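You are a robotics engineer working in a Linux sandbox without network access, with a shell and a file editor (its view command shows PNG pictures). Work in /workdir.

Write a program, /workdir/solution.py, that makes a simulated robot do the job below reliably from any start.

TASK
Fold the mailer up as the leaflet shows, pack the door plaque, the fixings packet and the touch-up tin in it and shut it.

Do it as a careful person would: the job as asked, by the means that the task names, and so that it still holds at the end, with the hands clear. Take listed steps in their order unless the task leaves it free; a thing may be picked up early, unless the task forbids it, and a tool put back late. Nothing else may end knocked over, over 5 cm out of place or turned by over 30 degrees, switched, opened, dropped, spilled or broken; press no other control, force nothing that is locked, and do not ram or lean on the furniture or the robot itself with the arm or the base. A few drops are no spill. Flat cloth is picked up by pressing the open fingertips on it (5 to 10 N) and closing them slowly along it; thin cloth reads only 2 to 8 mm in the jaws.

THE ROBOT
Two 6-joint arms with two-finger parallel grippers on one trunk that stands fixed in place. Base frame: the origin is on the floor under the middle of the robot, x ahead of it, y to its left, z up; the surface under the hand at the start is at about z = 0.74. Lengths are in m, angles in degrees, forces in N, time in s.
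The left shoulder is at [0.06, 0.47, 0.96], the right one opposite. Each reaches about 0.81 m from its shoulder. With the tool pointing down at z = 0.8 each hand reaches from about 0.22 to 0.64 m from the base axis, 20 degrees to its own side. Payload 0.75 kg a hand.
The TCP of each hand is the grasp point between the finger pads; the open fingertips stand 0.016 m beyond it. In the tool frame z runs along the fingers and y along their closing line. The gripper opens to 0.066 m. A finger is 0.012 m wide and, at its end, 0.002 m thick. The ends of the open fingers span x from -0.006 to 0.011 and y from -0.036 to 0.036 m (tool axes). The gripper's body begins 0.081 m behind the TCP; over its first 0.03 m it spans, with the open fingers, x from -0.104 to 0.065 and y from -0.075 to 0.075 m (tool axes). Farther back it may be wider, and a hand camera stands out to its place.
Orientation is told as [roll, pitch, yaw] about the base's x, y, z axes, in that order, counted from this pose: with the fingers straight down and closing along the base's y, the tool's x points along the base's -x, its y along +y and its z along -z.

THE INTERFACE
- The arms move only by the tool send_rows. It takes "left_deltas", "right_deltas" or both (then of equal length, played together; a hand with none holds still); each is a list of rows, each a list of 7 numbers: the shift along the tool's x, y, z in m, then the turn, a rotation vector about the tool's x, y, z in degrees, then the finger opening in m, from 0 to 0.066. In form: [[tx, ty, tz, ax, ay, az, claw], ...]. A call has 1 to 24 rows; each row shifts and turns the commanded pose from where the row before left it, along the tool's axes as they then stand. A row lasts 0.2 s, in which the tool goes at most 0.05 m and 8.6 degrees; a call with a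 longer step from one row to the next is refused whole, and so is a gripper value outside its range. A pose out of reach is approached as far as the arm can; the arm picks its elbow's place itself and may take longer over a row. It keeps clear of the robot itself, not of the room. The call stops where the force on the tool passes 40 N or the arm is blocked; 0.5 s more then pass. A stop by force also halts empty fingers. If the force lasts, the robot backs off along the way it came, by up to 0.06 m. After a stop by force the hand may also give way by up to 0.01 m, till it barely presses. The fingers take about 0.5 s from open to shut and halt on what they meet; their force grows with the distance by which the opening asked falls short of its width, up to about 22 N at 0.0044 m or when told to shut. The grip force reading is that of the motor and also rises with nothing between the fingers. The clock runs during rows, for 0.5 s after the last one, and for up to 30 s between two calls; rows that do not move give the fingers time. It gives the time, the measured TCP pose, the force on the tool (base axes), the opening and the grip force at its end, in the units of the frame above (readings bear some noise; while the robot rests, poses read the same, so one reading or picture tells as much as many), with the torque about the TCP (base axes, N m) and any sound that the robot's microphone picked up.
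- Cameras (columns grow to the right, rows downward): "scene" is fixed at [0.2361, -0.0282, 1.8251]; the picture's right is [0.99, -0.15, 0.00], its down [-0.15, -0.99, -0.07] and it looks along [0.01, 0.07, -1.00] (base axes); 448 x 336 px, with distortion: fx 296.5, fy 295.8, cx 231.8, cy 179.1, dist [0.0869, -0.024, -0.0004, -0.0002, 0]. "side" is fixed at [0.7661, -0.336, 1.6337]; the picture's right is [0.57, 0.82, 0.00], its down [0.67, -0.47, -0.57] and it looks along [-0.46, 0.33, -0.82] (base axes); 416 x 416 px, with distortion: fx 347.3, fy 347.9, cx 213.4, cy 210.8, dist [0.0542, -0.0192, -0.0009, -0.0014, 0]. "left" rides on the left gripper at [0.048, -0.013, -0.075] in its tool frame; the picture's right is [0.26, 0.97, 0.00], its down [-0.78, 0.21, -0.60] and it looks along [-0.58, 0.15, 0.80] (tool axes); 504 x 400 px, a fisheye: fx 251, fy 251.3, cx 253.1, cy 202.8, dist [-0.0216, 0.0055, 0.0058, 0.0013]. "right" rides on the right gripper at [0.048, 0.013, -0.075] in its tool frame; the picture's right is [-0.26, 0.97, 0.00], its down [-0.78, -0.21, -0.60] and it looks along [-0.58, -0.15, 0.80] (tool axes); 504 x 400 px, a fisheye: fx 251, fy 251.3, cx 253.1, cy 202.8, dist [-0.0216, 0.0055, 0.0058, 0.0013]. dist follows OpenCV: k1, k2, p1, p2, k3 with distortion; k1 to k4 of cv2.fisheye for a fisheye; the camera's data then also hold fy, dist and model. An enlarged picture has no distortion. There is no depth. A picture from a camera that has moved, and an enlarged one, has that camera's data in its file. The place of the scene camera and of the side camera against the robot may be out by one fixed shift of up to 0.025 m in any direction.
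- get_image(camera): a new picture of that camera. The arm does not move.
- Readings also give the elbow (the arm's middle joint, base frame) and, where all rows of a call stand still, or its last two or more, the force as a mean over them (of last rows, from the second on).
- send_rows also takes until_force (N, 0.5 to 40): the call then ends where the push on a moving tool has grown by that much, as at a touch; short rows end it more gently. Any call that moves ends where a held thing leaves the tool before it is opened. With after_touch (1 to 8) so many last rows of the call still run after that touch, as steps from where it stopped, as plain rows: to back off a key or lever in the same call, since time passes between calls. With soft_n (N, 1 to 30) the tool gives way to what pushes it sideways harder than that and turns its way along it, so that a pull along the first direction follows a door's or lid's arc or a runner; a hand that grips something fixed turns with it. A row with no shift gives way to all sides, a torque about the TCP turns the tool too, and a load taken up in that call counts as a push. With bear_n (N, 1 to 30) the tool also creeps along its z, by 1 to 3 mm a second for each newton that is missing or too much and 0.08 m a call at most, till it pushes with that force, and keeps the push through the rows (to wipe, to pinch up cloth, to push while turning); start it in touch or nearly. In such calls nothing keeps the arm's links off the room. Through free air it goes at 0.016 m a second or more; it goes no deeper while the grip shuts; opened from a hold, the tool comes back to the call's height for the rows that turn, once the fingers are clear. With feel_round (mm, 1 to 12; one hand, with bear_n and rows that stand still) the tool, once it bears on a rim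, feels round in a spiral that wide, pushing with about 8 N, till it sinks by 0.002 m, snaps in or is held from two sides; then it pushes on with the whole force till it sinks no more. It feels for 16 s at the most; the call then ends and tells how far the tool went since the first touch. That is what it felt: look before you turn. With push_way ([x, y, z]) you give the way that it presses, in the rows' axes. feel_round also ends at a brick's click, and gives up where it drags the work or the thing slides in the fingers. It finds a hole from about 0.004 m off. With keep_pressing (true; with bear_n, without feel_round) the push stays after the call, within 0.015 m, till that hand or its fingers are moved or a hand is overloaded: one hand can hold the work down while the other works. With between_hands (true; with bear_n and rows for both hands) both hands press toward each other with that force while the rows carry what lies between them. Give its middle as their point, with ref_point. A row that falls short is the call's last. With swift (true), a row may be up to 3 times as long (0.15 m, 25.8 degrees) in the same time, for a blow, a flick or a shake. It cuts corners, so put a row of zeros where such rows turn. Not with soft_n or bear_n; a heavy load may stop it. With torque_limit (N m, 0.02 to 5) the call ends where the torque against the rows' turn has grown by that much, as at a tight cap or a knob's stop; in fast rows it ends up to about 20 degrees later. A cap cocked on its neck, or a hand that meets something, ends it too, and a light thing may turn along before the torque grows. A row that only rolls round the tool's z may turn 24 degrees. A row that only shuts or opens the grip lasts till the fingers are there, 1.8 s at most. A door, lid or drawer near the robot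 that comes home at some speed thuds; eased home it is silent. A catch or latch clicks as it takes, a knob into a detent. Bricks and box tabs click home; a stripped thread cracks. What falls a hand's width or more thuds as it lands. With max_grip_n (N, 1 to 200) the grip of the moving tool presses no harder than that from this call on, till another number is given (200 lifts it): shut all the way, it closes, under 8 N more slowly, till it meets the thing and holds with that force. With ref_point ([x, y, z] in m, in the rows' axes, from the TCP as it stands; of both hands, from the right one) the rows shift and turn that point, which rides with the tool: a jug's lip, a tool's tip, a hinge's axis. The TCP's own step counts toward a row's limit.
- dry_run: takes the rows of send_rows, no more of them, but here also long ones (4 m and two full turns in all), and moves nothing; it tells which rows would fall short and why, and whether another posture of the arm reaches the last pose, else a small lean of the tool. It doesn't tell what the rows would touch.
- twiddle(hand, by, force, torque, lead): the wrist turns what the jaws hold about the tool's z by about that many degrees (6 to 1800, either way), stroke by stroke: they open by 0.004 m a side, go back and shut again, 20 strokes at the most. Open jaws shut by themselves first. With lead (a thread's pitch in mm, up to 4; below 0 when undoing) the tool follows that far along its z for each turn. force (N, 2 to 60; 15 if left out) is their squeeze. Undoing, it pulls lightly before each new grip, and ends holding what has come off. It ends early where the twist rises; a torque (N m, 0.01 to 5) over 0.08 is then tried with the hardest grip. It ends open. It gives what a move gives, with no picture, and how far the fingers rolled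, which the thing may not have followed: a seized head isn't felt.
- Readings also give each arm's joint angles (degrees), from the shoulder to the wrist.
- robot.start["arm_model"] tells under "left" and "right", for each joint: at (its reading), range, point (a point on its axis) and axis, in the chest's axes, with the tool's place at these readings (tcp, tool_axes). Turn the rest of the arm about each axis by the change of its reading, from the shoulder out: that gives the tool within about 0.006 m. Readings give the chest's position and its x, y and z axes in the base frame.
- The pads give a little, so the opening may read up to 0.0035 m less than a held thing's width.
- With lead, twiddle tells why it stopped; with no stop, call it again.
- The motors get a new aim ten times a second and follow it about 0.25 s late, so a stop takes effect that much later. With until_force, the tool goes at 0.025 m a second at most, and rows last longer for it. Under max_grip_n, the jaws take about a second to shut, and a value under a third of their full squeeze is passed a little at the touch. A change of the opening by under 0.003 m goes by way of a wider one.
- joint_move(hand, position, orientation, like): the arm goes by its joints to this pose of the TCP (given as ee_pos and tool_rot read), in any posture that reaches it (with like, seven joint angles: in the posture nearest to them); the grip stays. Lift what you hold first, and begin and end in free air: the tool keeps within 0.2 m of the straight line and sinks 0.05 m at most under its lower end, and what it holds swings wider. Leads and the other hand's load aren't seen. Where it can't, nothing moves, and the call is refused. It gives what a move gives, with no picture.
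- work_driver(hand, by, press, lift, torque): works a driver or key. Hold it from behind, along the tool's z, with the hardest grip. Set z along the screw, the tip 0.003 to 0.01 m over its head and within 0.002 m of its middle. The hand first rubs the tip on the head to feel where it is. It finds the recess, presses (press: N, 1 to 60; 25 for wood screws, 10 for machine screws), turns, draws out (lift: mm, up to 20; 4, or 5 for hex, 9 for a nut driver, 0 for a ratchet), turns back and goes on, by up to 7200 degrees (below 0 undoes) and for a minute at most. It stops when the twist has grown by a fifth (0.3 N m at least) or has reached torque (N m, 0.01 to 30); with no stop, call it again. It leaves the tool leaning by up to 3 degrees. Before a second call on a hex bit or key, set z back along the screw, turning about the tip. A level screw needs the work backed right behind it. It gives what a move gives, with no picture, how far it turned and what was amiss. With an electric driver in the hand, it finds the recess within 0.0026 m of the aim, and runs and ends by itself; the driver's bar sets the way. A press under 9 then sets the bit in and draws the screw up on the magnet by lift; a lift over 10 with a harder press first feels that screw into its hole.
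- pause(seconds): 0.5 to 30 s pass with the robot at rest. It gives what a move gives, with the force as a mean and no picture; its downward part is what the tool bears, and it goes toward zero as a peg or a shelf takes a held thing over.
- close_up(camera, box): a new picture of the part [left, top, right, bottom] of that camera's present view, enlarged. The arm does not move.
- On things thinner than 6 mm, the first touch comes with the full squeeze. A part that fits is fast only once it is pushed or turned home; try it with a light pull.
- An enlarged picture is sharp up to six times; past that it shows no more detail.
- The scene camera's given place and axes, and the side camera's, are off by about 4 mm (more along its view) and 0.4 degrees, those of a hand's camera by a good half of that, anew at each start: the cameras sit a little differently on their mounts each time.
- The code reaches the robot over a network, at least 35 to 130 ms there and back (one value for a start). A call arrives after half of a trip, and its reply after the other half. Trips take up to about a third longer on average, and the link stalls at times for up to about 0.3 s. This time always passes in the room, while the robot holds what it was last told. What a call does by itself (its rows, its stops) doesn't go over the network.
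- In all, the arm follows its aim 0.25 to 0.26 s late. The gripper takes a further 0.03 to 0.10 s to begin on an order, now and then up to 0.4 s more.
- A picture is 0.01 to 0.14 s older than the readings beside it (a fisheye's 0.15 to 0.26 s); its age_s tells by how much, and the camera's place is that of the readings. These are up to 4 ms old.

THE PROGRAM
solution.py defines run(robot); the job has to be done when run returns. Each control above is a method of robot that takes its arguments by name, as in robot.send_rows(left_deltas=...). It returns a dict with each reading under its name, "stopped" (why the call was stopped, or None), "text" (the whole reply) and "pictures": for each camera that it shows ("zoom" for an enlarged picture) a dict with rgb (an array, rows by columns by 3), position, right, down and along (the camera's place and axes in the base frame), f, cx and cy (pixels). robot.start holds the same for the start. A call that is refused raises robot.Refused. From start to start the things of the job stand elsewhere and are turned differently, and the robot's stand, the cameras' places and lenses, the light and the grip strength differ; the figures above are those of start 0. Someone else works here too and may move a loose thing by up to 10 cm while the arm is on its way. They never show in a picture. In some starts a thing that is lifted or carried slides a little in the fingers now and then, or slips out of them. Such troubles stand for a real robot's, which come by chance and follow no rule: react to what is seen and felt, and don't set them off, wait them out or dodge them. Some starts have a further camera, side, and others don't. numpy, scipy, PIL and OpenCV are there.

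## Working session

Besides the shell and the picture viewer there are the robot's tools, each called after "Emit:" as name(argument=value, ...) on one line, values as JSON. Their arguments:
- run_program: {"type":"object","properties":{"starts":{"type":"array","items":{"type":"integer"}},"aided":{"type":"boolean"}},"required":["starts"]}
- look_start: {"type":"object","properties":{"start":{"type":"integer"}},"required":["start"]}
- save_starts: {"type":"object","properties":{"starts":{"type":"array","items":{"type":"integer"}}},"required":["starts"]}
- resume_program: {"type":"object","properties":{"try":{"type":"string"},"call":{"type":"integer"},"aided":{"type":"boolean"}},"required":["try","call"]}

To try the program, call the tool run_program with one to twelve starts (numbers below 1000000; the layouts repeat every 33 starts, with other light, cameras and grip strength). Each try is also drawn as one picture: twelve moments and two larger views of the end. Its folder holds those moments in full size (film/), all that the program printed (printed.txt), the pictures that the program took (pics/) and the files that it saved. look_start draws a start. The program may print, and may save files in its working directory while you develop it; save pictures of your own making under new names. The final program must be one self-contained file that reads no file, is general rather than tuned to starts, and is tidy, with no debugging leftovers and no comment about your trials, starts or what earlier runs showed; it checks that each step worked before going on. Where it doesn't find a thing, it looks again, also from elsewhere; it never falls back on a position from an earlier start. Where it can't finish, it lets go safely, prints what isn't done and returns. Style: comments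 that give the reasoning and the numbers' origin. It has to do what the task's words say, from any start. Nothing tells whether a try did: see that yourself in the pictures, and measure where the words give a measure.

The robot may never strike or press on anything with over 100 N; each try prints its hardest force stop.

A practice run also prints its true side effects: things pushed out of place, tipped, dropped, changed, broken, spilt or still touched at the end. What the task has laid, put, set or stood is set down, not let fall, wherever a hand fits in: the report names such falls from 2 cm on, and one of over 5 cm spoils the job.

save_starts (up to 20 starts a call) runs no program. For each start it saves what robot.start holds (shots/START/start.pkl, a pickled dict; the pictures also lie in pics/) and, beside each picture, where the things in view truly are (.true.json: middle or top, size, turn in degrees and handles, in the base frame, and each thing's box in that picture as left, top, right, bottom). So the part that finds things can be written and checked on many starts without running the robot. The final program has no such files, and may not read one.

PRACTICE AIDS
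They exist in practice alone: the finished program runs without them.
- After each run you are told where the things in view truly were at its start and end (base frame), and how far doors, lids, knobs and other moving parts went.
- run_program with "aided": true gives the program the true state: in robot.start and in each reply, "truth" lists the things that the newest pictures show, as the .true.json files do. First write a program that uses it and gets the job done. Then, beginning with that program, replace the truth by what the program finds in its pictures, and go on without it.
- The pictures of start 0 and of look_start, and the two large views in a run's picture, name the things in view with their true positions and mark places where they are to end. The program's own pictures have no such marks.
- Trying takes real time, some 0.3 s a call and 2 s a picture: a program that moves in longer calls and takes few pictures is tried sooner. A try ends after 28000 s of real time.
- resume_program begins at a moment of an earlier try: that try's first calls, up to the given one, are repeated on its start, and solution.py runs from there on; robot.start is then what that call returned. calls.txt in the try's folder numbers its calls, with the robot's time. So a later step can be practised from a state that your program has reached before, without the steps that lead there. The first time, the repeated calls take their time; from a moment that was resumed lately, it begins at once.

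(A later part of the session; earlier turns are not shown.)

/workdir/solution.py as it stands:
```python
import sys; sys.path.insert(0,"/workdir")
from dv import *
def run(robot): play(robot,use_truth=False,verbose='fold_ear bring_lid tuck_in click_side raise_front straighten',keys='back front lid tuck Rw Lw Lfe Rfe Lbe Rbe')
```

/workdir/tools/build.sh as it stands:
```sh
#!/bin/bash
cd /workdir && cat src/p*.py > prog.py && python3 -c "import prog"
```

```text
truly, parts that move: mailer left back ear turns from 90 (shut) to 0 (open) degrees: 0 at the start, 0 to 157 on the way, 89.4 at the end; mailer left outer wall turns from 90 (shut) to 0 (open) degrees: -0 at the start, -0 to 90.4 on the way, 89.5 at the end; mailer left wall top turns from 90 (shut) to 0 (open) degrees: 0 at the start, 0 to 99.1 on the way, 84.9 at the end; mailer left inner wall turns from 90 (shut) to 0 (open) degrees: 0 at the start, -0.1 to 97.7 on the way, 94.4 at the end; mailer left lid wing turns from 90 (shut) to 0 (open) degrees: 0 at the start, 0 to 166 on the way, 92.6 at the end; mailer back wall turns from 90 (shut) to 0 (open) degrees: -0 at the start, -0.1 to 88.8 on the way, 83 at the end; mailer right front ear turns from 90 (shut) to 0 (open) degrees: -0 at the start, -54.7 to 164.4 on the way, 89.4 at the end; mailer right inner wall turns from 90 (shut) to 0 (open) degrees: 0 at the start, 0 to 110 on the way, 95.7 at the end
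ok

start 90: the program ran to its end; ended at 683 s after 421 calls; force stops 0; side effects: none; picture: runs/112_start90/film.png
truly, at the start (base frame, m): mailer middle [0.306, -0.056, 0.741], turned -101.0 degrees; door plaque middle [0.477, 0.269, 0.748], turned -107.0 degrees; mailer inside top [0.309, -0.057, 0.743], turned -101.0 degrees; fixings packet middle [0.535, -0.277, 0.748], turned -35.0 degrees; touch-up tin middle [0.42, -0.307, 0.748], turned -118.0 degrees; mailer left outer wall middle [0.329, 0.067, 0.741], turned to -0.0 degrees (shut 90.0, open 0.0); mailer left wall top middle [0.336, 0.103, 0.741], turned to 0.0 degrees (shut 90.0, open 0.0); mailer left inner wall middle [0.342, 0.137, 0.741], turned to 0.0 degrees (shut 90.0, open 0.0); mailer left back ear middle [0.41, 0.04, 0.741], turned to 0.0 degrees (shut 90.0, open 0.0); mailer left front ear middle [0.243, 0.071, 0.741], turned to -0.0 degrees (shut 90.0, open 0.0); mailer back wall middle [0.391, -0.072, 0.741], turned to -0.0 degrees (shut 90.0, open 0.0); mailer left lid wing middle [0.494, 0.016, 0.741], turned to 0.0 degrees (shut 90.0, open 0.0); mailer right back ear middle [0.368, -0.184, 0.741], turned to 0.0 degrees (shut 90.0, open 0.0); mailer front wall middle [0.221, -0.04, 0.741], turned to 0.0 degrees (shut 90.0, open 0.0); mailer right wall top middle [0.275, -0.215, 0.741], turned to 0.0 degrees (shut 90.0, open 0.0); mailer right outer wall middle [0.282, -0.18, 0.741], turned to -0.0 degrees (shut 90.0, open 0.0)
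truly, at the end (base frame, m): mailer middle [0.355, -0.001, 0.741], turned -83.0 degrees; door plaque middle [0.353, 0.0, 0.751], turned -82.0 degrees; mailer inside top [0.359, -0.001, 0.743], turned -83.0 degrees; fixings packet middle [0.347, 0.031, 0.767], turned 98.0 degrees; touch-up tin middle [0.361, -0.036, 0.767], turned 51.0 degrees; mailer left wall top middle [0.344, 0.088, 0.807], turned to 84.6 degrees (shut 90.0, open 0.0); mailer right wall top middle [0.366, -0.091, 0.807], turned to 84.0 degrees (shut 90.0, open 0.0); mailer left front ear middle [0.311, 0.084, 0.775], turned to 89.4 degrees (shut 90.0, open 0.0); mailer left outer wall middle [0.344, 0.092, 0.774], turned to 89.5 degrees (shut 90.0, open 0.0); mailer right front ear middle [0.333, -0.095, 0.775], turned to 89.4 degrees (shut 90.0, open 0.0); mailer left inner wall middle [0.344, 0.085, 0.775], turned to 94.8 degrees (shut 90.0, open 0.0); mailer left back ear middle [0.378, 0.092, 0.775], turned to 89.4 degrees (shut 90.0, open 0.0); mailer left lid wing middle [0.356, 0.08, 0.78], turned to 94.0 degrees (shut 90.0, open 0.0); mailer right outer wall middle [0.367, -0.094, 0.774], turned to 89.5 degrees (shut 90.0, open 0.0); mailer right inner wall middle [0.366, -0.087, 0.775], turned to 95.3 degrees (shut 90.0, open 0.0); mailer right lid wing middle [0.375, -0.079, 0.78], turned to 95.4 degrees (shut 90.0, open 0.0)
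truly, parts that move: mailer left outer wall turns from 90 (shut) to 0 (open) degrees: -0 at the start, -2.2 to 90.3 on the way, 89.5 at the end; mailer left wall top turns from 90 (shut) to 0 (open) degrees: 0 at the start, 0 to 99 on the way, 84.6 at the end; mailer left inner wall turns from 90 (shut) to 0 (open) degrees: 0 at the start, 0 to 100.6 on the way, 94.8 at the end; mailer left back ear turns from 90 (shut) to 0 (open) degrees: 0 at the start, 0 to 159.1 on the way, 89.4 at the end; mailer left front ear turns from 90 (shut) to 0 (open) degrees: -0 at the start, -55.7 to 158.1 on the way, 89.4 at the end; mailer back wall turns from 90 (shut) to 0 (open) degrees: -0 at the start, -0 to 90.2 on the way, 83.2 at the end; mailer left lid wing turns from 90 (shut) to 0 (open) degrees: 0 at the start, 0 to 167 on the way, 94 at the end; mailer right back ear turns from 90 (shut) to 0 (open) degrees: 0 at the start, 0 to 157.7 on the way, 89.4 at the end
ok

start 91: the program ran to its end; ended at 800 s after 485 calls; force stops 3, the hardest at 48 N; side effects: none; picture: runs/112_start91/film.png
truly, at the start (base frame, m): mailer middle [0.281, 0.027, 0.741], turned -82.0 degrees; door plaque middle [0.38, 0.452, 0.748], turned -97.0 degrees; mailer inside top [0.285, 0.027, 0.743], turned -82.0 degrees; fixings packet middle [0.432, -0.277, 0.748], turned -108.0 degrees; touch-up tin middle [0.537, -0.217, 0.748], turned 80.0 degrees; mailer right wall top middle [0.302, -0.133, 0.741], turned to 0.0 degrees (shut 90.0, open 0.0); mailer right outer wall middle [0.297, -0.098, 0.741], turned to -0.0 degrees (shut 90.0, open 0.0); mailer right back ear middle [0.38, -0.075, 0.741], turned to 0.0 degrees (shut 90.0, open 0.0); mailer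 right inner wall middle [0.306, -0.168, 0.741], turned to 0.0 degrees (shut 90.0, open 0.0); mailer left back ear middle [0.35, 0.151, 0.741], turned to 0.0 degrees (shut 90.0, open 0.0); mailer left outer wall middle [0.264, 0.152, 0.741], turned to -0.0 degrees (shut 90.0, open 0.0); mailer right front ear middle [0.211, -0.097, 0.741], turned to -0.0 degrees (shut 90.0, open 0.0); mailer left wall top middle [0.259, 0.187, 0.741], turned to 0.0 degrees (shut 90.0, open 0.0); mailer right lid wing middle [0.464, -0.056, 0.741], turned to 0.0 degrees (shut 90.0, open 0.0); mailer left inner wall middle [0.255, 0.222, 0.741], turned to 0.0 degrees (shut 90.0, open 0.0); mailer back wall middle [0.366, 0.038, 0.741], turned to -0.0 degrees (shut 90.0, open 0.0)
truly, at the end (base frame, m): mailer middle [0.359, 0.004, 0.741], turned -100.0 degrees; door plaque middle [0.359, 0.002, 0.751], turned 80.0 degrees; mailer inside top [0.363, 0.003, 0.743], turned -100.0 degrees; fixings packet middle [0.362, 0.037, 0.767], turned -99.0 degrees; touch-up tin middle [0.358, -0.031, 0.767], turned -171.0 degrees; mailer left lid wing middle [0.369, 0.084, 0.817], turned to 93.5 degrees (shut 90.0, open 0.0); mailer right lid wing middle [0.341, -0.075, 0.817], turned to 92.6 degrees (shut 90.0, open 0.0); mailer left wall top middle [0.375, 0.092, 0.807], turned to 86.5 degrees (shut 90.0, open 0.0); mailer right wall top middle [0.343, -0.085, 0.807], turned to 85.2 degrees (shut 90.0, open 0.0); mailer tuck flap middle [0.298, 0.015, 0.86], turned to 46.4 degrees (shut 90.0, open 0.0); mailer left outer wall middle [0.376, 0.096, 0.774], turned to 89.6 degrees (shut 90.0, open 0.0); mailer right outer wall middle [0.342, -0.088, 0.774], turned to 89.6 degrees (shut 90.0,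 open 0.0); mailer lid middle [0.368, 0.002, 0.836], turned to 54.0 degrees (shut 90.0, open 0.0); mailer left inner wall middle [0.374, 0.089, 0.775], turned to 92.9 degrees (shut 90.0, open 0.0); mailer right inner wall middle [0.344, -0.081, 0.775], turned to 94.1 degrees (shut 90.0, open 0.0); mailer left front ear middle [0.346, 0.098, 0.772], turned to 89.5 degrees (shut 90.0, open 0.0)
truly, parts that move: mailer right wall top turns from 90 (shut) to 0 (open) degrees: 0 at the start, 0 to 86.1 on the way, 85.2 at the end; mailer right outer wall turns from 90 (shut) to 0 (open) degrees: -0 at the start, -0 to 90.5 on the way, 89.6 at the end; mailer right back ear turns from 90 (shut) to 0 (open) degrees: 0 at the start, 0 to 160.4 on the way, 89.5 at the end; mailer right inner wall turns from 90 (shut) to 0 (open) degrees: 0 at the start, 0 to 110.3 on the way, 94.1 at the end; mailer left back ear turns from 90 (shut) to 0 (open) degrees: 0 at the start, 0 to 164.4 on the way, 89.5 at the end; mailer left outer wall turns from 90 (shut) to 0 (open) degrees: -0 at the start, -0 to 90.4 on the way, 89.6 at the end; mailer right front ear turns from 90 (shut) to 0 (open) degrees: -0 at the start, -64.3 to 170.7 on the way, 89.5 at the end; mailer left wall top turns from 90 (shut) to 0 (open) degrees: 0 at the start, 0 to 98.1 on the way, 86.5 at the end
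FAILED in shut_lid: Trouble('the lid does not stay shut')

start 92: the program ran to its end; ended at 731 s after 478 calls; force stops 2, the hardest at 45 N; side effects: none; picture: runs/112_start92/film.png
truly, at the start (base frame, m): mailer middle [0.322, 0.036, 0.741], turned -66.0 degrees; door plaque middle [0.384, 0.334, 0.748], turned 120.0 degrees; mailer inside top [0.326, 0.037, 0.743], turned -66.0 degrees; fixings packet middle [0.281, -0.389, 0.748], turned 15.0 degrees; touch-up tin middle [0.369, -0.292, 0.748], turned 132.0 degrees; mailer left back ear middle [0.353, 0.174, 0.741], turned to 0.0 degrees (shut 90.0, open 0.0); mailer left lid wing middle [0.435, 0.203, 0.741], turned to 0.0 degrees (shut 90.0, open 0.0); mailer back wall middle [0.401, 0.071, 0.741], turned to -0.0 degrees (shut 90.0, open 0.0); mailer lid middle [0.478, 0.106, 0.741], turned to -0.0 degrees (shut 90.0, open 0.0); mailer left outer wall middle [0.27, 0.151, 0.741], turned to -0.0 degrees (shut 90.0, open 0.0); mailer left wall top middle [0.256, 0.183, 0.741], turned to 0.0 degrees (shut 90.0, open 0.0); mailer tuck flap middle [0.552, 0.14, 0.741], turned to -0.0 degrees (shut 90.0, open 0.0); mailer left inner wall middle [0.241, 0.215, 0.741], turned to 0.0 degrees (shut 90.0, open 0.0); mailer right lid wing middle [0.522, 0.01, 0.741], turned to 0.0 degrees (shut 90.0, open 0.0); mailer right back ear middle [0.447, -0.033, 0.741], turned to 0.0 degrees (shut 90.0, open 0.0); mailer left front ear middle [0.198, 0.104, 0.741], turned to -0.0 degrees (shut 90.0, open 0.0)
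truly, at the end (base frame, m): mailer middle [0.361, -0.002, 0.741], turned -89.0 degrees; door plaque middle [0.361, 0.005, 0.751], turned 89.0 degrees; mailer inside top [0.365, -0.002, 0.743], turned -89.0 degrees; fixings packet middle [0.357, 0.031, 0.767], turned 91.0 degrees; touch-up tin middle [0.363, -0.038, 0.767], turned -66.0 degrees; mailer right wall top middle [0.363, -0.092, 0.807], turned to 89.6 degrees (shut 90.0, open 0.0); mailer left wall top middle [0.36, 0.088, 0.807], turned to 86.6 degrees (shut 90.0, open 0.0); mailer right lid wing middle [0.364, -0.083, 0.815], turned to 91.6 degrees (shut 90.0, open 0.0); mailer left lid wing middle [0.362, 0.079, 0.815], turned to 93.1 degrees (shut 90.0, open 0.0); mailer right front ear middle [0.329, -0.093, 0.775], turned to 89.4 degrees (shut 90.0, open 0.0); mailer left front ear middle [0.326, 0.087, 0.775], turned to 89.4 degrees (shut 90.0, open 0.0); mailer right outer wall middle [0.363, -0.096, 0.774], turned to 89.5 degrees (shut 90.0, open 0.0); mailer left outer wall middle [0.36, 0.091, 0.774], turned to 89.5 degrees (shut 90.0, open 0.0); mailer right inner wall middle [0.363, -0.089, 0.775], turned to 89.8 degrees (shut 90.0, open 0.0); mailer left inner wall middle [0.36, 0.084, 0.775], turned to 92.8 degrees (shut 90.0, open 0.0); mailer tuck flap middle [0.309, -0.003, 0.88], turned to -1.2 degrees (shut 90.0, open 0.0)
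truly, parts that move: mailer left back ear turns from 90 (shut) to 0 (open) degrees: 0 at the start, 0 to 164.5 on the way, 89.4 at the end; mailer left lid wing turns from 90 (shut) to 0 (open) degrees: 0 at the start, 0 to 166 on the way, 93.1 at the end; mailer back wall turns from 90 (shut) to 0 (open) degrees: -0 at the start, -0.1 to 90.8 on the way, 85.9 at the end; mailer lid turns from 90 (shut) to 0 (open) degrees: -0 at the start, -46.5 to 98.3 on the way, 60.8 at the end; mailer left outer wall turns from 90 (shut) to 0 (open) degrees: -0 at the start, -0 to 90.4 on the way, 89.5 at the end; mailer left wall top turns from 90 (shut) to 0 (open) degrees: 0 at the start, 0 to 99 on the way, 86.6 at the end; mailer tuck flap turns from 90 (shut) to 0 (open) degrees: -0 at the start, -37.2 to 95.1 on the way, -1.2 at the end; mailer left inner wall turns from 90 (shut) to 0 (open) degrees: 0 at the start, 0 to 106.3 on the way, 92.8 at the end
ok

start 93: the program ran to its end; ended at 200 s after 132 calls; force stops 0; side effects: mailer back is still touched; mailer lid is still touched; picture: runs/112_start93/film.png
truly, at the start (base frame, m): mailer middle [0.324, -0.002, 0.741], turned -87.0 degrees; door plaque middle [0.3, 0.336, 0.748], turned 127.0 degrees; mailer inside top [0.328, -0.002, 0.743], turned -87.0 degrees; fixings packet middle [0.381, -0.291, 0.748], turned 132.0 degrees; touch-up tin middle [0.486, -0.314, 0.748], turned -162.0 degrees; mailer right inner wall middle [0.333, -0.199, 0.741], turned to 0.0 degrees (shut 90.0, open 0.0); mailer right wall top middle [0.332, -0.164, 0.741], turned to 0.0 degrees (shut 90.0, open 0.0); mailer left outer wall middle [0.317, 0.124, 0.741], turned to -0.0 degrees (shut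 90.0, open 0.0); mailer front wall middle [0.238, -0.006, 0.741], turned to 0.0 degrees (shut 90.0, open 0.0); mailer left front ear middle [0.233, 0.107, 0.741], turned to -0.0 degrees (shut 90.0, open 0.0); mailer right outer wall middle [0.33, -0.128, 0.741], turned to -0.0 degrees (shut 90.0, open 0.0); mailer left wall top middle [0.316, 0.16, 0.741], turned to 0.0 degrees (shut 90.0, open 0.0); mailer right back ear middle [0.414, -0.112, 0.741], turned to 0.0 degrees (shut 90.0, open 0.0); mailer back wall middle [0.41, 0.002, 0.741], turned to -0.0 degrees (shut 90.0, open 0.0); mailer left back ear middle [0.403, 0.116, 0.741], turned to 0.0 degrees (shut 90.0, open 0.0); mailer left inner wall middle [0.314, 0.195, 0.741], turned to 0.0 degrees (shut 90.0, open 0.0)
truly, at the end (base frame, m): mailer middle [0.395, 0.007, 0.742], turned -98.0 degrees; door plaque middle [0.3, 0.336, 0.748], turned 127.0 degrees; mailer inside top [0.399, 0.006, 0.743], turned -98.0 degrees; fixings packet middle [0.391, -0.438, 0.748], turned -120.0 degrees; touch-up tin middle [0.503, -0.361, 0.748], turned 175.0 degrees; mailer right back ear middle [0.433, -0.113, 0.773], turned to 0.9 degrees (shut 90.0, open 0.0); mailer right lid wing middle [0.438, -0.106, 0.859], turned to 2.6 degrees (shut 90.0, open 0.0); mailer right outer wall middle [0.378, -0.118, 0.742], turned to 0.1 degrees (shut 90.0, open 0.0); mailer back wall middle [0.449, 0.0, 0.774], turned to 88.9 degrees (shut 90.0, open 0.0); mailer lid middle [0.454, -0.001, 0.859], turned to -3.1 degrees (shut 90.0, open 0.0); mailer right wall top middle [0.373, -0.153, 0.742], turned to 0.0 degrees (shut 90.0, open 0.0); mailer left front ear middle [0.347, 0.126, 0.773], turned to -26.9 degrees (shut 90.0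, open 0.0); mailer right front ear middle [0.317, -0.094, 0.773], turned to -26.9 degrees (shut 90.0, open 0.0); mailer right inner wall middle [0.368, -0.188, 0.742], turned to -0.1 degrees (shut 90.0, open 0.0); mailer left inner wall middle [0.422, 0.202, 0.742], turned to -0.1 degrees (shut 90.0, open 0.0); mailer left wall top middle [0.417, 0.167, 0.742], turned to 0.3 degrees (shut 90.0, open 0.0)
truly, parts that move: mailer right inner wall turns from 90 (shut) to 0 (open) degrees: 0 at the start, -0.1 to 0 on the way, -0.1 at the end; mailer right wall top turns from 90 (shut) to 0 (open) degrees: 0 at the start, 0 to 0.1 on the way, 0 at the end; mailer left outer wall turns from 90 (shut) to 0 (open) degrees: -0 at the start, -0 to 1 on the way, 0 at the end; mailer front wall turns from 90 (shut) to 0 (open) degrees: 0 at the start, 0 to 156.6 on the way, 91.6 at the end; mailer left front ear turns from 90 (shut) to 0 (open) degrees: -0 at the start, -57.6 to 0.1 on the way, -26.9 at the end; mailer right outer wall turns from 90 (shut) to 0 (open) degrees: -0 at the start, -0 to 0.8 on the way, 0.1 at the end; mailer left wall top turns from 90 (shut) to 0 (open) degrees: 0 at the start, 0 to 0.5 on the way, 0.3 at the end; mailer right back ear turns from 90 (shut) to 0 (open) degrees: 0 at the start, 0 to 1.4 on the way, 0.9 at the end
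FAILED in raise_front: Trouble('the front crease stands at 102 degrees, not 65 to 100')

start 95: the program ran to its end; ended at 655 s after 411 calls; force stops 2, the hardest at 40 N; side effects: none; picture: runs/112_start95/film.png
truly, at the start (base frame, m): mailer middle [0.312, -0.074, 0.741], turned -89.0 degrees; door plaque middle [0.319, 0.377, 0.748], turned 171.0 degrees; mailer inside top [0.316, -0.074, 0.743], turned -89.0 degrees; fixings packet middle [0.433, -0.427, 0.748], turned -67.0 degrees; touch-up tin middle [0.504, -0.27, 0.748], turned 61.0 degrees; mailer right wall top middle [0.314, -0.236, 0.741], turned to 0.0 degrees (shut 90.0, open 0.0); mailer right outer wall middle [0.314, -0.2, 0.741], turned to -0.0 degrees (shut 90.0, open 0.0); mailer right back ear middle [0.399, -0.187, 0.741], turned to 0.0 degrees (shut 90.0, open 0.0); mailer right inner wall middle [0.315, -0.272, 0.741], turned to 0.0 degrees (shut 90.0, open 0.0); mailer right front ear middle [0.229, -0.189, 0.741], turned to -0.0 degrees (shut 90.0, open 0.0); mailer right lid wing middle [0.485, -0.178, 0.741], turned to 0.0 degrees (shut 90.0, open 0.0); mailer left back ear middle [0.396, 0.041, 0.741], turned to 0.0 degrees (shut 90.0, open 0.0); mailer left outer wall middle [0.31, 0.052, 0.741], turned to -0.0 degrees (shut 90.0, open 0.0); mailer left wall top middle [0.31, 0.087, 0.741], turned to 0.0 degrees (shut 90.0, open 0.0); mailer back wall middle [0.399, -0.073, 0.741], turned to -0.0 degrees (shut 90.0, open 0.0); mailer left inner wall middle [0.309, 0.123, 0.741], turned to 0.0 degrees (shut 90.0, open 0.0)
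truly, at the end (base frame, m): mailer middle [0.357, 0.003, 0.741], turned -92.0 degrees; door plaque middle [0.359, 0.005, 0.751], turned 88.0 degrees; mailer inside top [0.361, 0.003, 0.743], turned -92.0 degrees; fixings packet middle [0.358, 0.04, 0.767], turned 87.0 degrees; touch-up tin middle [0.365, -0.028, 0.767], turned -162.0 degrees; mailer right wall top middle [0.354, -0.087, 0.807], turned to 87.2 degrees (shut 90.0, open 0.0); mailer left wall top middle [0.361, 0.093, 0.807], turned to 86.0 degrees (shut 90.0, open 0.0); mailer left front ear middle [0.327, 0.095, 0.775], turned to 89.4 degrees (shut 90.0, open 0.0); mailer right front ear middle [0.32, -0.086, 0.775], turned to 89.4 degrees (shut 90.0, open 0.0); mailer right outer wall middle [0.354, -0.09, 0.774], turned to 89.5 degrees (shut 90.0, open 0.0); mailer left outer wall middle [0.361, 0.097, 0.774], turned to 89.5 degrees (shut 90.0, open 0.0); mailer right inner wall middle [0.354, -0.083, 0.775], turned to 92.2 degrees (shut 90.0, open 0.0); mailer left inner wall middle [0.361, 0.09, 0.775], turned to 93.3 degrees (shut 90.0, open 0.0); mailer right lid wing middle [0.364, -0.079, 0.78], turned to 91.2 degrees (shut 90.0, open 0.0); mailer left lid wing middle [0.371, 0.083, 0.78], turned to 93.3 degrees (shut 90.0, open 0.0); mailer right back ear middle [0.388, -0.088, 0.775], turned to 89.4 degrees (shut 90.0, open 0.0)
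truly, parts that move: mailer right wall top turns from 90 (shut) to 0 (open) degrees: 0 at the start, 0 to 87.8 on the way, 87.2 at the end; mailer right outer wall turns from 90 (shut) to 0 (open) degrees: -0 at the start, -0 to 90.4 on the way, 89.5 at the end; mailer right back ear turns from 90 (shut) to 0 (open) degrees: 0 at the start, 0 to 162 on the way, 89.4 at the end; mailer right inner wall turns from 90 (shut) to 0 (open) degrees: 0 at the start, 0 to 110.5 on the way, 92.2 at the end; mailer right front ear turns from 90 (shut) to 0 (open) degrees: -0 at the start, -54.9 to 164.9 on the way, 89.4 at the end; mailer right lid wing turns from 90 (shut) to 0 (open) degrees: 0 at the start, -17.6 to 163.5 on the way, 91.2 at the end; mailer left back ear turns from 90 (shut) to 0 (open) degrees: 0 at the start, 0 to 153.7 on the way, 89.4 at the end; mailer left outer wall turns from 90 (shut) to 0 (open) degrees: -0 at the start, -0 to 90.4 on the way, 89.5 at the end
ok

start 98: the program ran to its end; ended at 400 s after 267 calls; force stops 1, the hardest at 41 N; side effects: mailer left side is still touched; mailer left inner is still touched; picture: runs/112_start98/film.png
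truly, at the start (base frame, m): mailer middle [0.313, -0.057, 0.741], turned -106.0 degrees; door plaque middle [0.528, 0.261, 0.748], turned 44.0 degrees; mailer inside top [0.316, -0.058, 0.743], turned -106.0 degrees; fixings packet middle [0.576, -0.285, 0.748], turned -131.0 degrees; touch-up tin middle [0.615, -0.366, 0.748], turned 178.0 degrees; mailer left front ear middle [0.261, 0.076, 0.741], turned to -0.0 degrees (shut 90.0, open 0.0); mailer left outer wall middle [0.346, 0.064, 0.741], turned to -0.0 degrees (shut 90.0, open 0.0); mailer left wall top middle [0.356, 0.099, 0.741], turned to 0.0 degrees (shut 90.0, open 0.0); mailer front wall middle [0.23, -0.034, 0.741], turned to 0.0 degrees (shut 90.0, open 0.0); mailer left inner wall middle [0.365, 0.133, 0.741], turned to 0.0 degrees (shut 90.0, open 0.0); mailer right inner wall middle [0.26, -0.247, 0.741], turned to 0.0 degrees (shut 90.0, open 0.0); mailer right wall top middle [0.269, -0.213, 0.741], turned to 0.0 degrees (shut 90.0, open 0.0); mailer right back ear middle [0.364, -0.189, 0.741], turned to 0.0 degrees (shut 90.0, open 0.0); mailer left back ear middle [0.425, 0.03, 0.741], turned to 0.0 degrees (shut 90.0, open 0.0); mailer right outer wall middle [0.279, -0.178, 0.741], turned to -0.0 degrees (shut 90.0, open 0.0); mailer back wall middle [0.396, -0.08, 0.741], turned to -0.0 degrees (shut 90.0, open 0.0)
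truly, at the end (base frame, m): mailer middle [0.359, 0.002, 0.742], turned -91.0 degrees; door plaque middle [0.294, 0.353, 0.748], turned -149.0 degrees; mailer inside top [0.363, 0.002, 0.744], turned -91.0 degrees; fixings packet middle [0.499, -0.358, 0.748], turned 150.0 degrees; touch-up tin middle [0.615, -0.366, 0.748], turned 178.0 degrees; mailer left inner wall middle [0.36, 0.089, 0.775], turned to 95.7 degrees (shut 90.0, open 0.0); mailer left outer wall middle [0.36, 0.096, 0.774], turned to 89.7 degrees (shut 90.0, open 0.0); mailer left wall top middle [0.36, 0.093, 0.807], turned to 84.7 degrees (shut 90.0, open 0.0); mailer left back ear middle [0.394, 0.092, 0.775], turned to 89.4 degrees (shut 90.0, open 0.0); mailer left front ear middle [0.331, 0.093, 0.772], turned to 89.5 degrees (shut 90.0, open 0.0); mailer right lid wing middle [0.43, -0.104, 0.859], turned to 5.8 degrees (shut 90.0, open 0.0); mailer left lid wing middle [0.435, 0.108, 0.857], turned to 1.3 degrees (shut 90.0, open 0.0); mailer back wall middle [0.417, 0.001, 0.775], turned to 83.0 degrees (shut 90.0, open 0.0); mailer front wall middle [0.305, 0.003, 0.774], turned to 91.1 degrees (shut 90.0, open 0.0); mailer lid middle [0.434, 0.002, 0.857], turned to -7.4 degrees (shut 90.0, open 0.0); mailer tuck flap middle [0.454, 0.002, 0.936], turned to 0.1 degrees (shut 90.0, open 0.0)
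truly, parts that move: mailer left front ear turns from 90 (shut) to 0 (open) degrees: -0 at the start, -54.4 to 163.2 on the way, 89.5 at the end; mailer left outer wall turns from 90 (shut) to 0 (open) degrees: -0 at the start, -0 to 90.4 on the way, 89.7 at the end; mailer left wall top turns from 90 (shut) to 0 (open) degrees: 0 at the start, 0 to 98.8 on the way, 84.7 at the end; mailer front wall turns from 90 (shut) to 0 (open) degrees: 0 at the start, 0 to 155.5 on the way, 91.1 at the end; mailer left inner wall turns from 90 (shut) to 0 (open) degrees: 0 at the start, 0 to 103.3 on the way, 95.7 at the end; mailer right inner wall turns from 90 (shut) to 0 (open) degrees: 0 at the start, 0 to 111 on the way, 100.6 at the end; mailer right wall top turns from 90 (shut) to 0 (open) degrees: 0 at the start, 0 to 86.4 on the way, 78.6 at the end; mailer right back ear turns from 90 (shut) to 0 (open) degrees: 0 at the start, -1 to 160.8 on the way, 89.5 at the end
FAILED in crease_tuck: Trouble('the tuck crease stands at 1 degrees, not 30 to 68')

start 77: the program ran to its end; ended at 737 s after 460 calls; force stops 3, the hardest at 43 N; side effects: none; picture: runs/112_start77/film.png
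truly, at the start (base frame, m): mailer middle [0.345, -0.019, 0.741], turned -53.0 degrees; door plaque middle [0.494, 0.315, 0.748], turned 75.0 degrees; mailer inside top [0.348, -0.017, 0.743], turned -53.0 degrees; fixings packet middle [0.593, -0.265, 0.748], turned -158.0 degrees; touch-up tin middle [0.377, -0.338, 0.748], turned -39.0 degrees; mailer right front ear middle [0.346, -0.162, 0.741], turned to -0.0 degrees (shut 90.0, open 0.0); mailer right inner wall middle [0.464, -0.176, 0.741], turned to 0.0 degrees (shut 90.0, open 0.0); mailer right wall top middle [0.443, -0.148, 0.741], turned to 0.0 degrees (shut 90.0, open 0.0); mailer right outer wall middle [0.421, -0.12, 0.741], turned to -0.0 degrees (shut 90.0, open 0.0); mailer left back ear middle [0.344, 0.123, 0.741], turned to 0.0 degrees (shut 90.0, open 0.0); mailer left outer wall middle [0.268, 0.081, 0.741], turned to -0.0 degrees (shut 90.0, open 0.0); mailer left wall top middle [0.247, 0.109, 0.741], turned to 0.0 degrees (shut 90.0, open 0.0); mailer back wall middle [0.414, 0.033, 0.741], turned to -0.0 degrees (shut 90.0, open 0.0); mailer left lid wing middle [0.417, 0.169, 0.741], turned to 0.0 degrees (shut 90.0, open 0.0); mailer left inner wall middle [0.225, 0.137, 0.741], turned to 0.0 degrees (shut 90.0, open 0.0); mailer front wall middle [0.276, -0.072, 0.741], turned to 0.0 degrees (shut 90.0, open 0.0)
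truly, at the end (base frame, m): mailer middle [0.355, -0.001, 0.741], turned -86.0 degrees; door plaque middle [0.356, -0.001, 0.751], turned 94.0 degrees; mailer inside top [0.359, 0.0, 0.743], turned -86.0 degrees; fixings packet middle [0.352, 0.03, 0.767], turned -86.0 degrees; touch-up tin middle [0.36, -0.037, 0.767], turned 133.0 degrees; mailer left wall top middle [0.348, 0.089, 0.807], turned to 87.5 degrees (shut 90.0, open 0.0); mailer right wall top middle [0.362, -0.091, 0.807], turned to 87.9 degrees (shut 90.0, open 0.0); mailer left front ear middle [0.315, 0.087, 0.775], turned to 89.4 degrees (shut 90.0, open 0.0); mailer right front ear middle [0.329, -0.093, 0.775], turned to 89.4 degrees (shut 90.0, open 0.0); mailer left outer wall middle [0.348, 0.093, 0.774], turned to 89.5 degrees (shut 90.0, open 0.0); mailer left inner wall middle [0.349, 0.086, 0.775], turned to 91.8 degrees (shut 90.0, open 0.0); mailer right outer wall middle [0.363, -0.094, 0.774], turned to 89.5 degrees (shut 90.0, open 0.0); mailer left back ear middle [0.382, 0.092, 0.775], turned to 89.4 degrees (shut 90.0, open 0.0); mailer left lid wing middle [0.359, 0.079, 0.78], turned to 97.1 degrees (shut 90.0, open 0.0); mailer right inner wall middle [0.362, -0.087, 0.775], turned to 91.4 degrees (shut 90.0, open 0.0); mailer right lid wing middle [0.371, -0.081, 0.78], turned to 92.4 degrees (shut 90.0, open 0.0)
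truly, parts that move: mailer right front ear turns from 90 (shut) to 0 (open) degrees: -0 at the start, -59.1 to 172 on the way, 89.4 at the end; mailer right inner wall turns from 90 (shut) to 0 (open) degrees: 0 at the start, -0.1 to 110.2 on the way, 91.4 at the end; mailer right wall top turns from 90 (shut) to 0 (open) degrees: 0 at the start, 0 to 88.3 on the way, 87.9 at the end; mailer right outer wall turns from 90 (shut) to 0 (open) degrees: -0 at the start, -0 to 90.4 on the way, 89.5 at the end; mailer left back ear turns from 90 (shut) to 0 (open) degrees: 0 at the start, 0 to 158.7 on the way, 89.4 at the end; mailer left outer wall turns from 90 (shut) to 0 (open) degrees: -0 at the start, -0.1 to 90.3 on the way, 89.5 at the end; mailer left wall top turns from 90 (shut) to 0 (open) degrees: 0 at the start, 0 to 97.9 on the way, 87.5 at the end; mailer back wall turns from 90 (shut) to 0 (open) degrees: -0 at the start, -0 to 91.2 on the way, 83.6 at the end
ok

start 85: the program ran to its end; ended at 397 s after 254 calls; force stops 0; side effects: mailer left side is still touched; mailer left inner is still touched; picture: runs/112_start85/film.png
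truly, at the start (base frame, m): mailer middle [0.327, -0.017, 0.741], turned -81.0 degrees; door plaque middle [0.316, 0.343, 0.748], turned -10.0 degrees; mailer inside top [0.331, -0.016, 0.743], turned -81.0 degrees; fixings packet middle [0.513, -0.4, 0.748], turned 160.0 degrees; touch-up tin middle [0.359, -0.322, 0.748], turned -46.0 degrees; mailer left outer wall middle [0.307, 0.108, 0.741], turned to -0.0 degrees (shut 90.0, open 0.0); mailer left front ear middle [0.225, 0.082, 0.741], turned to -0.0 degrees (shut 90.0, open 0.0); mailer left wall top middle [0.301, 0.143, 0.741], turned to 0.0 degrees (shut 90.0, open 0.0); mailer left inner wall middle [0.296, 0.178, 0.741], turned to 0.0 degrees (shut 90.0, open 0.0); mailer front wall middle [0.242, -0.031, 0.741], turned to 0.0 degrees (shut 90.0, open 0.0); mailer left back ear middle [0.393, 0.109, 0.741], turned to 0.0 degrees (shut 90.0, open 0.0); mailer right wall top middle [0.354, -0.177, 0.741], turned to 0.0 degrees (shut 90.0, open 0.0); mailer right front ear middle [0.262, -0.143, 0.741], turned to -0.0 degrees (shut 90.0, open 0.0); mailer right outer wall middle [0.348, -0.141, 0.741], turned to -0.0 degrees (shut 90.0, open 0.0); mailer right inner wall middle [0.359, -0.211, 0.741], turned to 0.0 degrees (shut 90.0, open 0.0); mailer back wall middle [0.413, -0.003, 0.741], turned to -0.0 degrees (shut 90.0, open 0.0)
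truly, at the end (base frame, m): mailer middle [0.351, 0.003, 0.742], turned -93.0 degrees; door plaque middle [0.316, 0.343, 0.748], turned -10.0 degrees; mailer inside top [0.355, 0.003, 0.743], turned -93.0 degrees; fixings packet middle [0.513, -0.4, 0.748], turned 160.0 degrees; touch-up tin middle [0.386, -0.438, 0.748], turned -67.0 degrees; mailer left inner wall middle [0.355, 0.09, 0.775], turned to 94.9 degrees (shut 90.0, open 0.0); mailer left outer wall middle [0.355, 0.097, 0.774], turned to 89.7 degrees (shut 90.0, open 0.0); mailer left wall top middle [0.355, 0.094, 0.807], turned to 85.5 degrees (shut 90.0, open 0.0); mailer left back ear middle [0.389, 0.092, 0.775], turned to 89.4 degrees (shut 90.0, open 0.0); mailer left front ear middle [0.325, 0.095, 0.772], turned to 89.5 degrees (shut 90.0, open 0.0); mailer right lid wing middle [0.42, -0.105, 0.858], turned to 3.3 degrees (shut 90.0, open 0.0); mailer left lid wing middle [0.43, 0.106, 0.857], turned to 1.2 degrees (shut 90.0, open 0.0); mailer front wall middle [0.298, 0.006, 0.774], turned to 90.7 degrees (shut 90.0, open 0.0); mailer back wall middle [0.409, 0.001, 0.774], turned to 83.1 degrees (shut 90.0, open 0.0); mailer lid middle [0.426, 0.0, 0.857], turned to -7.3 degrees (shut 90.0, open 0.0); mailer tuck flap middle [0.446, 0.0, 0.936], turned to -0.1 degrees (shut 90.0, open 0.0)
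truly, parts that move: mailer left outer wall turns from 90 (shut) to 0 (open) degrees: -0 at the start, -0 to 90.4 on the way, 89.7 at the end; mailer left front ear turns from 90 (shut) to 0 (open) degrees: -0 at the start, -59.7 to 160.9 on the way, 89.5 at the end; mailer left wall top turns from 90 (shut) to 0 (open) degrees: 0 at the start, 0 to 98.3 on the way, 85.5 at the end; mailer left inner wall turns from 90 (shut) to 0 (open) degrees: 0 at the start, 0 to 97.3 on the way, 94.9 at the end; mailer front wall turns from 90 (shut) to 0 (open) degrees: 0 at the start, 0 to 157.1 on the way, 90.7 at the end; mailer left back ear turns from 90 (shut) to 0 (open) degrees: 0 at the start, 0 to 163.2 on the way, 89.4 at the end; mailer right wall top turns from 90 (shut) to 0 (open) degrees: 0 at the start, 0 to 87 on the way, 78.8 at the end; mailer right front ear turns from 90 (shut) to 0 (open) degrees: -0 at the start, -59.7 to 161.1 on the way, 89.5 at the end
FAILED in crease_tuck: Trouble('the tuck crease stands at 0 degrees, not 30 to 68')

start 70: the program ran to its end; ended at 698 s after 416 calls; force stops 0; side effects: none; picture: runs/112_start70/film.png
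truly, at the start (base frame, m): mailer middle [0.271, -0.022, 0.741], turned -90.0 degrees; door plaque middle [0.577, 0.314, 0.748], turned 75.0 degrees; mailer inside top [0.275, -0.022, 0.743], turned -90.0 degrees; fixings packet middle [0.375, -0.393, 0.748], turned 36.0 degrees; touch-up tin middle [0.541, -0.231, 0.748], turned -26.0 degrees; mailer left outer wall middle [0.271, 0.104, 0.741], turned to -0.0 degrees (shut 90.0, open 0.0); mailer left wall top middle [0.271, 0.14, 0.741], turned to 0.0 degrees (shut 90.0, open 0.0); mailer right wall top middle [0.272, -0.184, 0.741], turned to 0.0 degrees (shut 90.0, open 0.0); mailer right outer wall middle [0.272, -0.148, 0.741], turned to -0.0 degrees (shut 90.0, open 0.0); mailer right back ear middle [0.357, -0.136, 0.741], turned to 0.0 degrees (shut 90.0, open 0.0); mailer left inner wall middle [0.271, 0.175, 0.741], turned to 0.0 degrees (shut 90.0, open 0.0); mailer left back ear middle [0.356, 0.092, 0.741], turned to 0.0 degrees (shut 90.0, open 0.0); mailer right inner wall middle [0.272, -0.219, 0.741], turned to 0.0 degrees (shut 90.0, open 0.0); mailer left front ear middle [0.186, 0.091, 0.741], turned to -0.0 degrees (shut 90.0, open 0.0); mailer right front ear middle [0.187, -0.136, 0.741], turned to -0.0 degrees (shut 90.0, open 0.0); mailer back wall middle [0.358, -0.022, 0.741], turned to -0.0 degrees (shut 90.0, open 0.0)
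truly, at the end (base frame, m): mailer middle [0.369, 0.0, 0.741], turned -89.0 degrees; door plaque middle [0.375, 0.005, 0.751], turned 91.0 degrees; mailer inside top [0.373, 0.0, 0.743], turned -89.0 degrees; fixings packet middle [0.368, 0.034, 0.767], turned 90.0 degrees; touch-up tin middle [0.375, -0.035, 0.767], turned 95.0 degrees; mailer left wall top middle [0.368, 0.09, 0.807], turned to 84.0 degrees (shut 90.0, open 0.0); mailer right wall top middle [0.37, -0.09, 0.807], turned to 84.3 degrees (shut 90.0, open 0.0); mailer left front ear middle [0.335, 0.09, 0.775], turned to 89.4 degrees (shut 90.0, open 0.0); mailer right front ear middle [0.337, -0.09, 0.775], turned to 89.4 degrees (shut 90.0, open 0.0); mailer left outer wall middle [0.368, 0.094, 0.774], turned to 89.5 degrees (shut 90.0, open 0.0); mailer right outer wall middle [0.37, -0.093, 0.774], turned to 89.5 degrees (shut 90.0, open 0.0); mailer left inner wall middle [0.368, 0.087, 0.775], turned to 95.3 degrees (shut 90.0, open 0.0); mailer right inner wall middle [0.37, -0.086, 0.775], turned to 95.0 degrees (shut 90.0, open 0.0); mailer left lid wing middle [0.379, 0.081, 0.78], turned to 93.5 degrees (shut 90.0, open 0.0); mailer left back ear middle [0.402, 0.091, 0.775], turned to 89.4 degrees (shut 90.0, open 0.0); mailer right lid wing middle [0.381, -0.08, 0.78], turned to 93.2 degrees (shut 90.0, open 0.0)
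truly, parts that move: mailer left outer wall turns from 90 (shut) to 0 (open) degrees: -0 at the start, -0.1 to 90.4 on the way, 89.5 at the end; mailer left wall top turns from 90 (shut) to 0 (open) degrees: 0 at the start, 0 to 97.8 on the way, 84 at the end; mailer right wall top turns from 90 (shut) to 0 (open) degrees: 0 at the start, 0 to 87.5 on the way, 84.3 at the end; mailer right outer wall turns from 90 (shut) to 0 (open) degrees: -0 at the start, -0 to 90.4 on the way, 89.5 at the end; mailer right back ear turns from 90 (shut) to 0 (open) degrees: 0 at the start, -0.3 to 157.6 on the way, 89.4 at the end; mailer left inner wall turns from 90 (shut) to 0 (open) degrees: 0 at the start, 0 to 110.5 on the way, 95.3 at the end; mailer left back ear turns from 90 (shut) to 0 (open) degrees: 0 at the start, 0 to 157 on the way, 89.4 at the end; mailer right inner wall turns from 90 (shut) to 0 (open) degrees: 0 at the start, 0 to 107.6 on the way, 95 at the end
ok
```

```bash
cd /workdir; wc -l src/*.py; ls runs | tail -15; cat tools/go.sh; cat /tmp/ed1.py
```

```text
  388 src/p1_base.py
  377 src/p2_sight.py
   77 src/p3_items.py
  266 src/p4_poses.py
  772 src/p5_job.py
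 1880 total
111_start82
111_start84
111_start85
112_start70
112_start77
112_start85
112_start86
112_start87
112_start89
112_start90
112_start91
112_start92
112_start93
112_start95
112_start98
#!/bin/bash
# usage: go.sh "python kwargs for play"
cd /workdir; tools/build.sh || exit 1
printf 'import sys; sys.path.insert(0,"/workdir")\nfrom dv import *\ndef run(robot): play(robot,%s)\n' "$1" > solution.py; python3 -c "import solution"
def sub(f,*pairs):
    f='/workdir/src/'+f; s=open(f).read()
    for a,b in zip(pairs[::2],pairs[1::2]):
        assert s.count(a)==1,(s.count(a),a); s=s.replace(a,b)
    open(f,'w').write(s)
```

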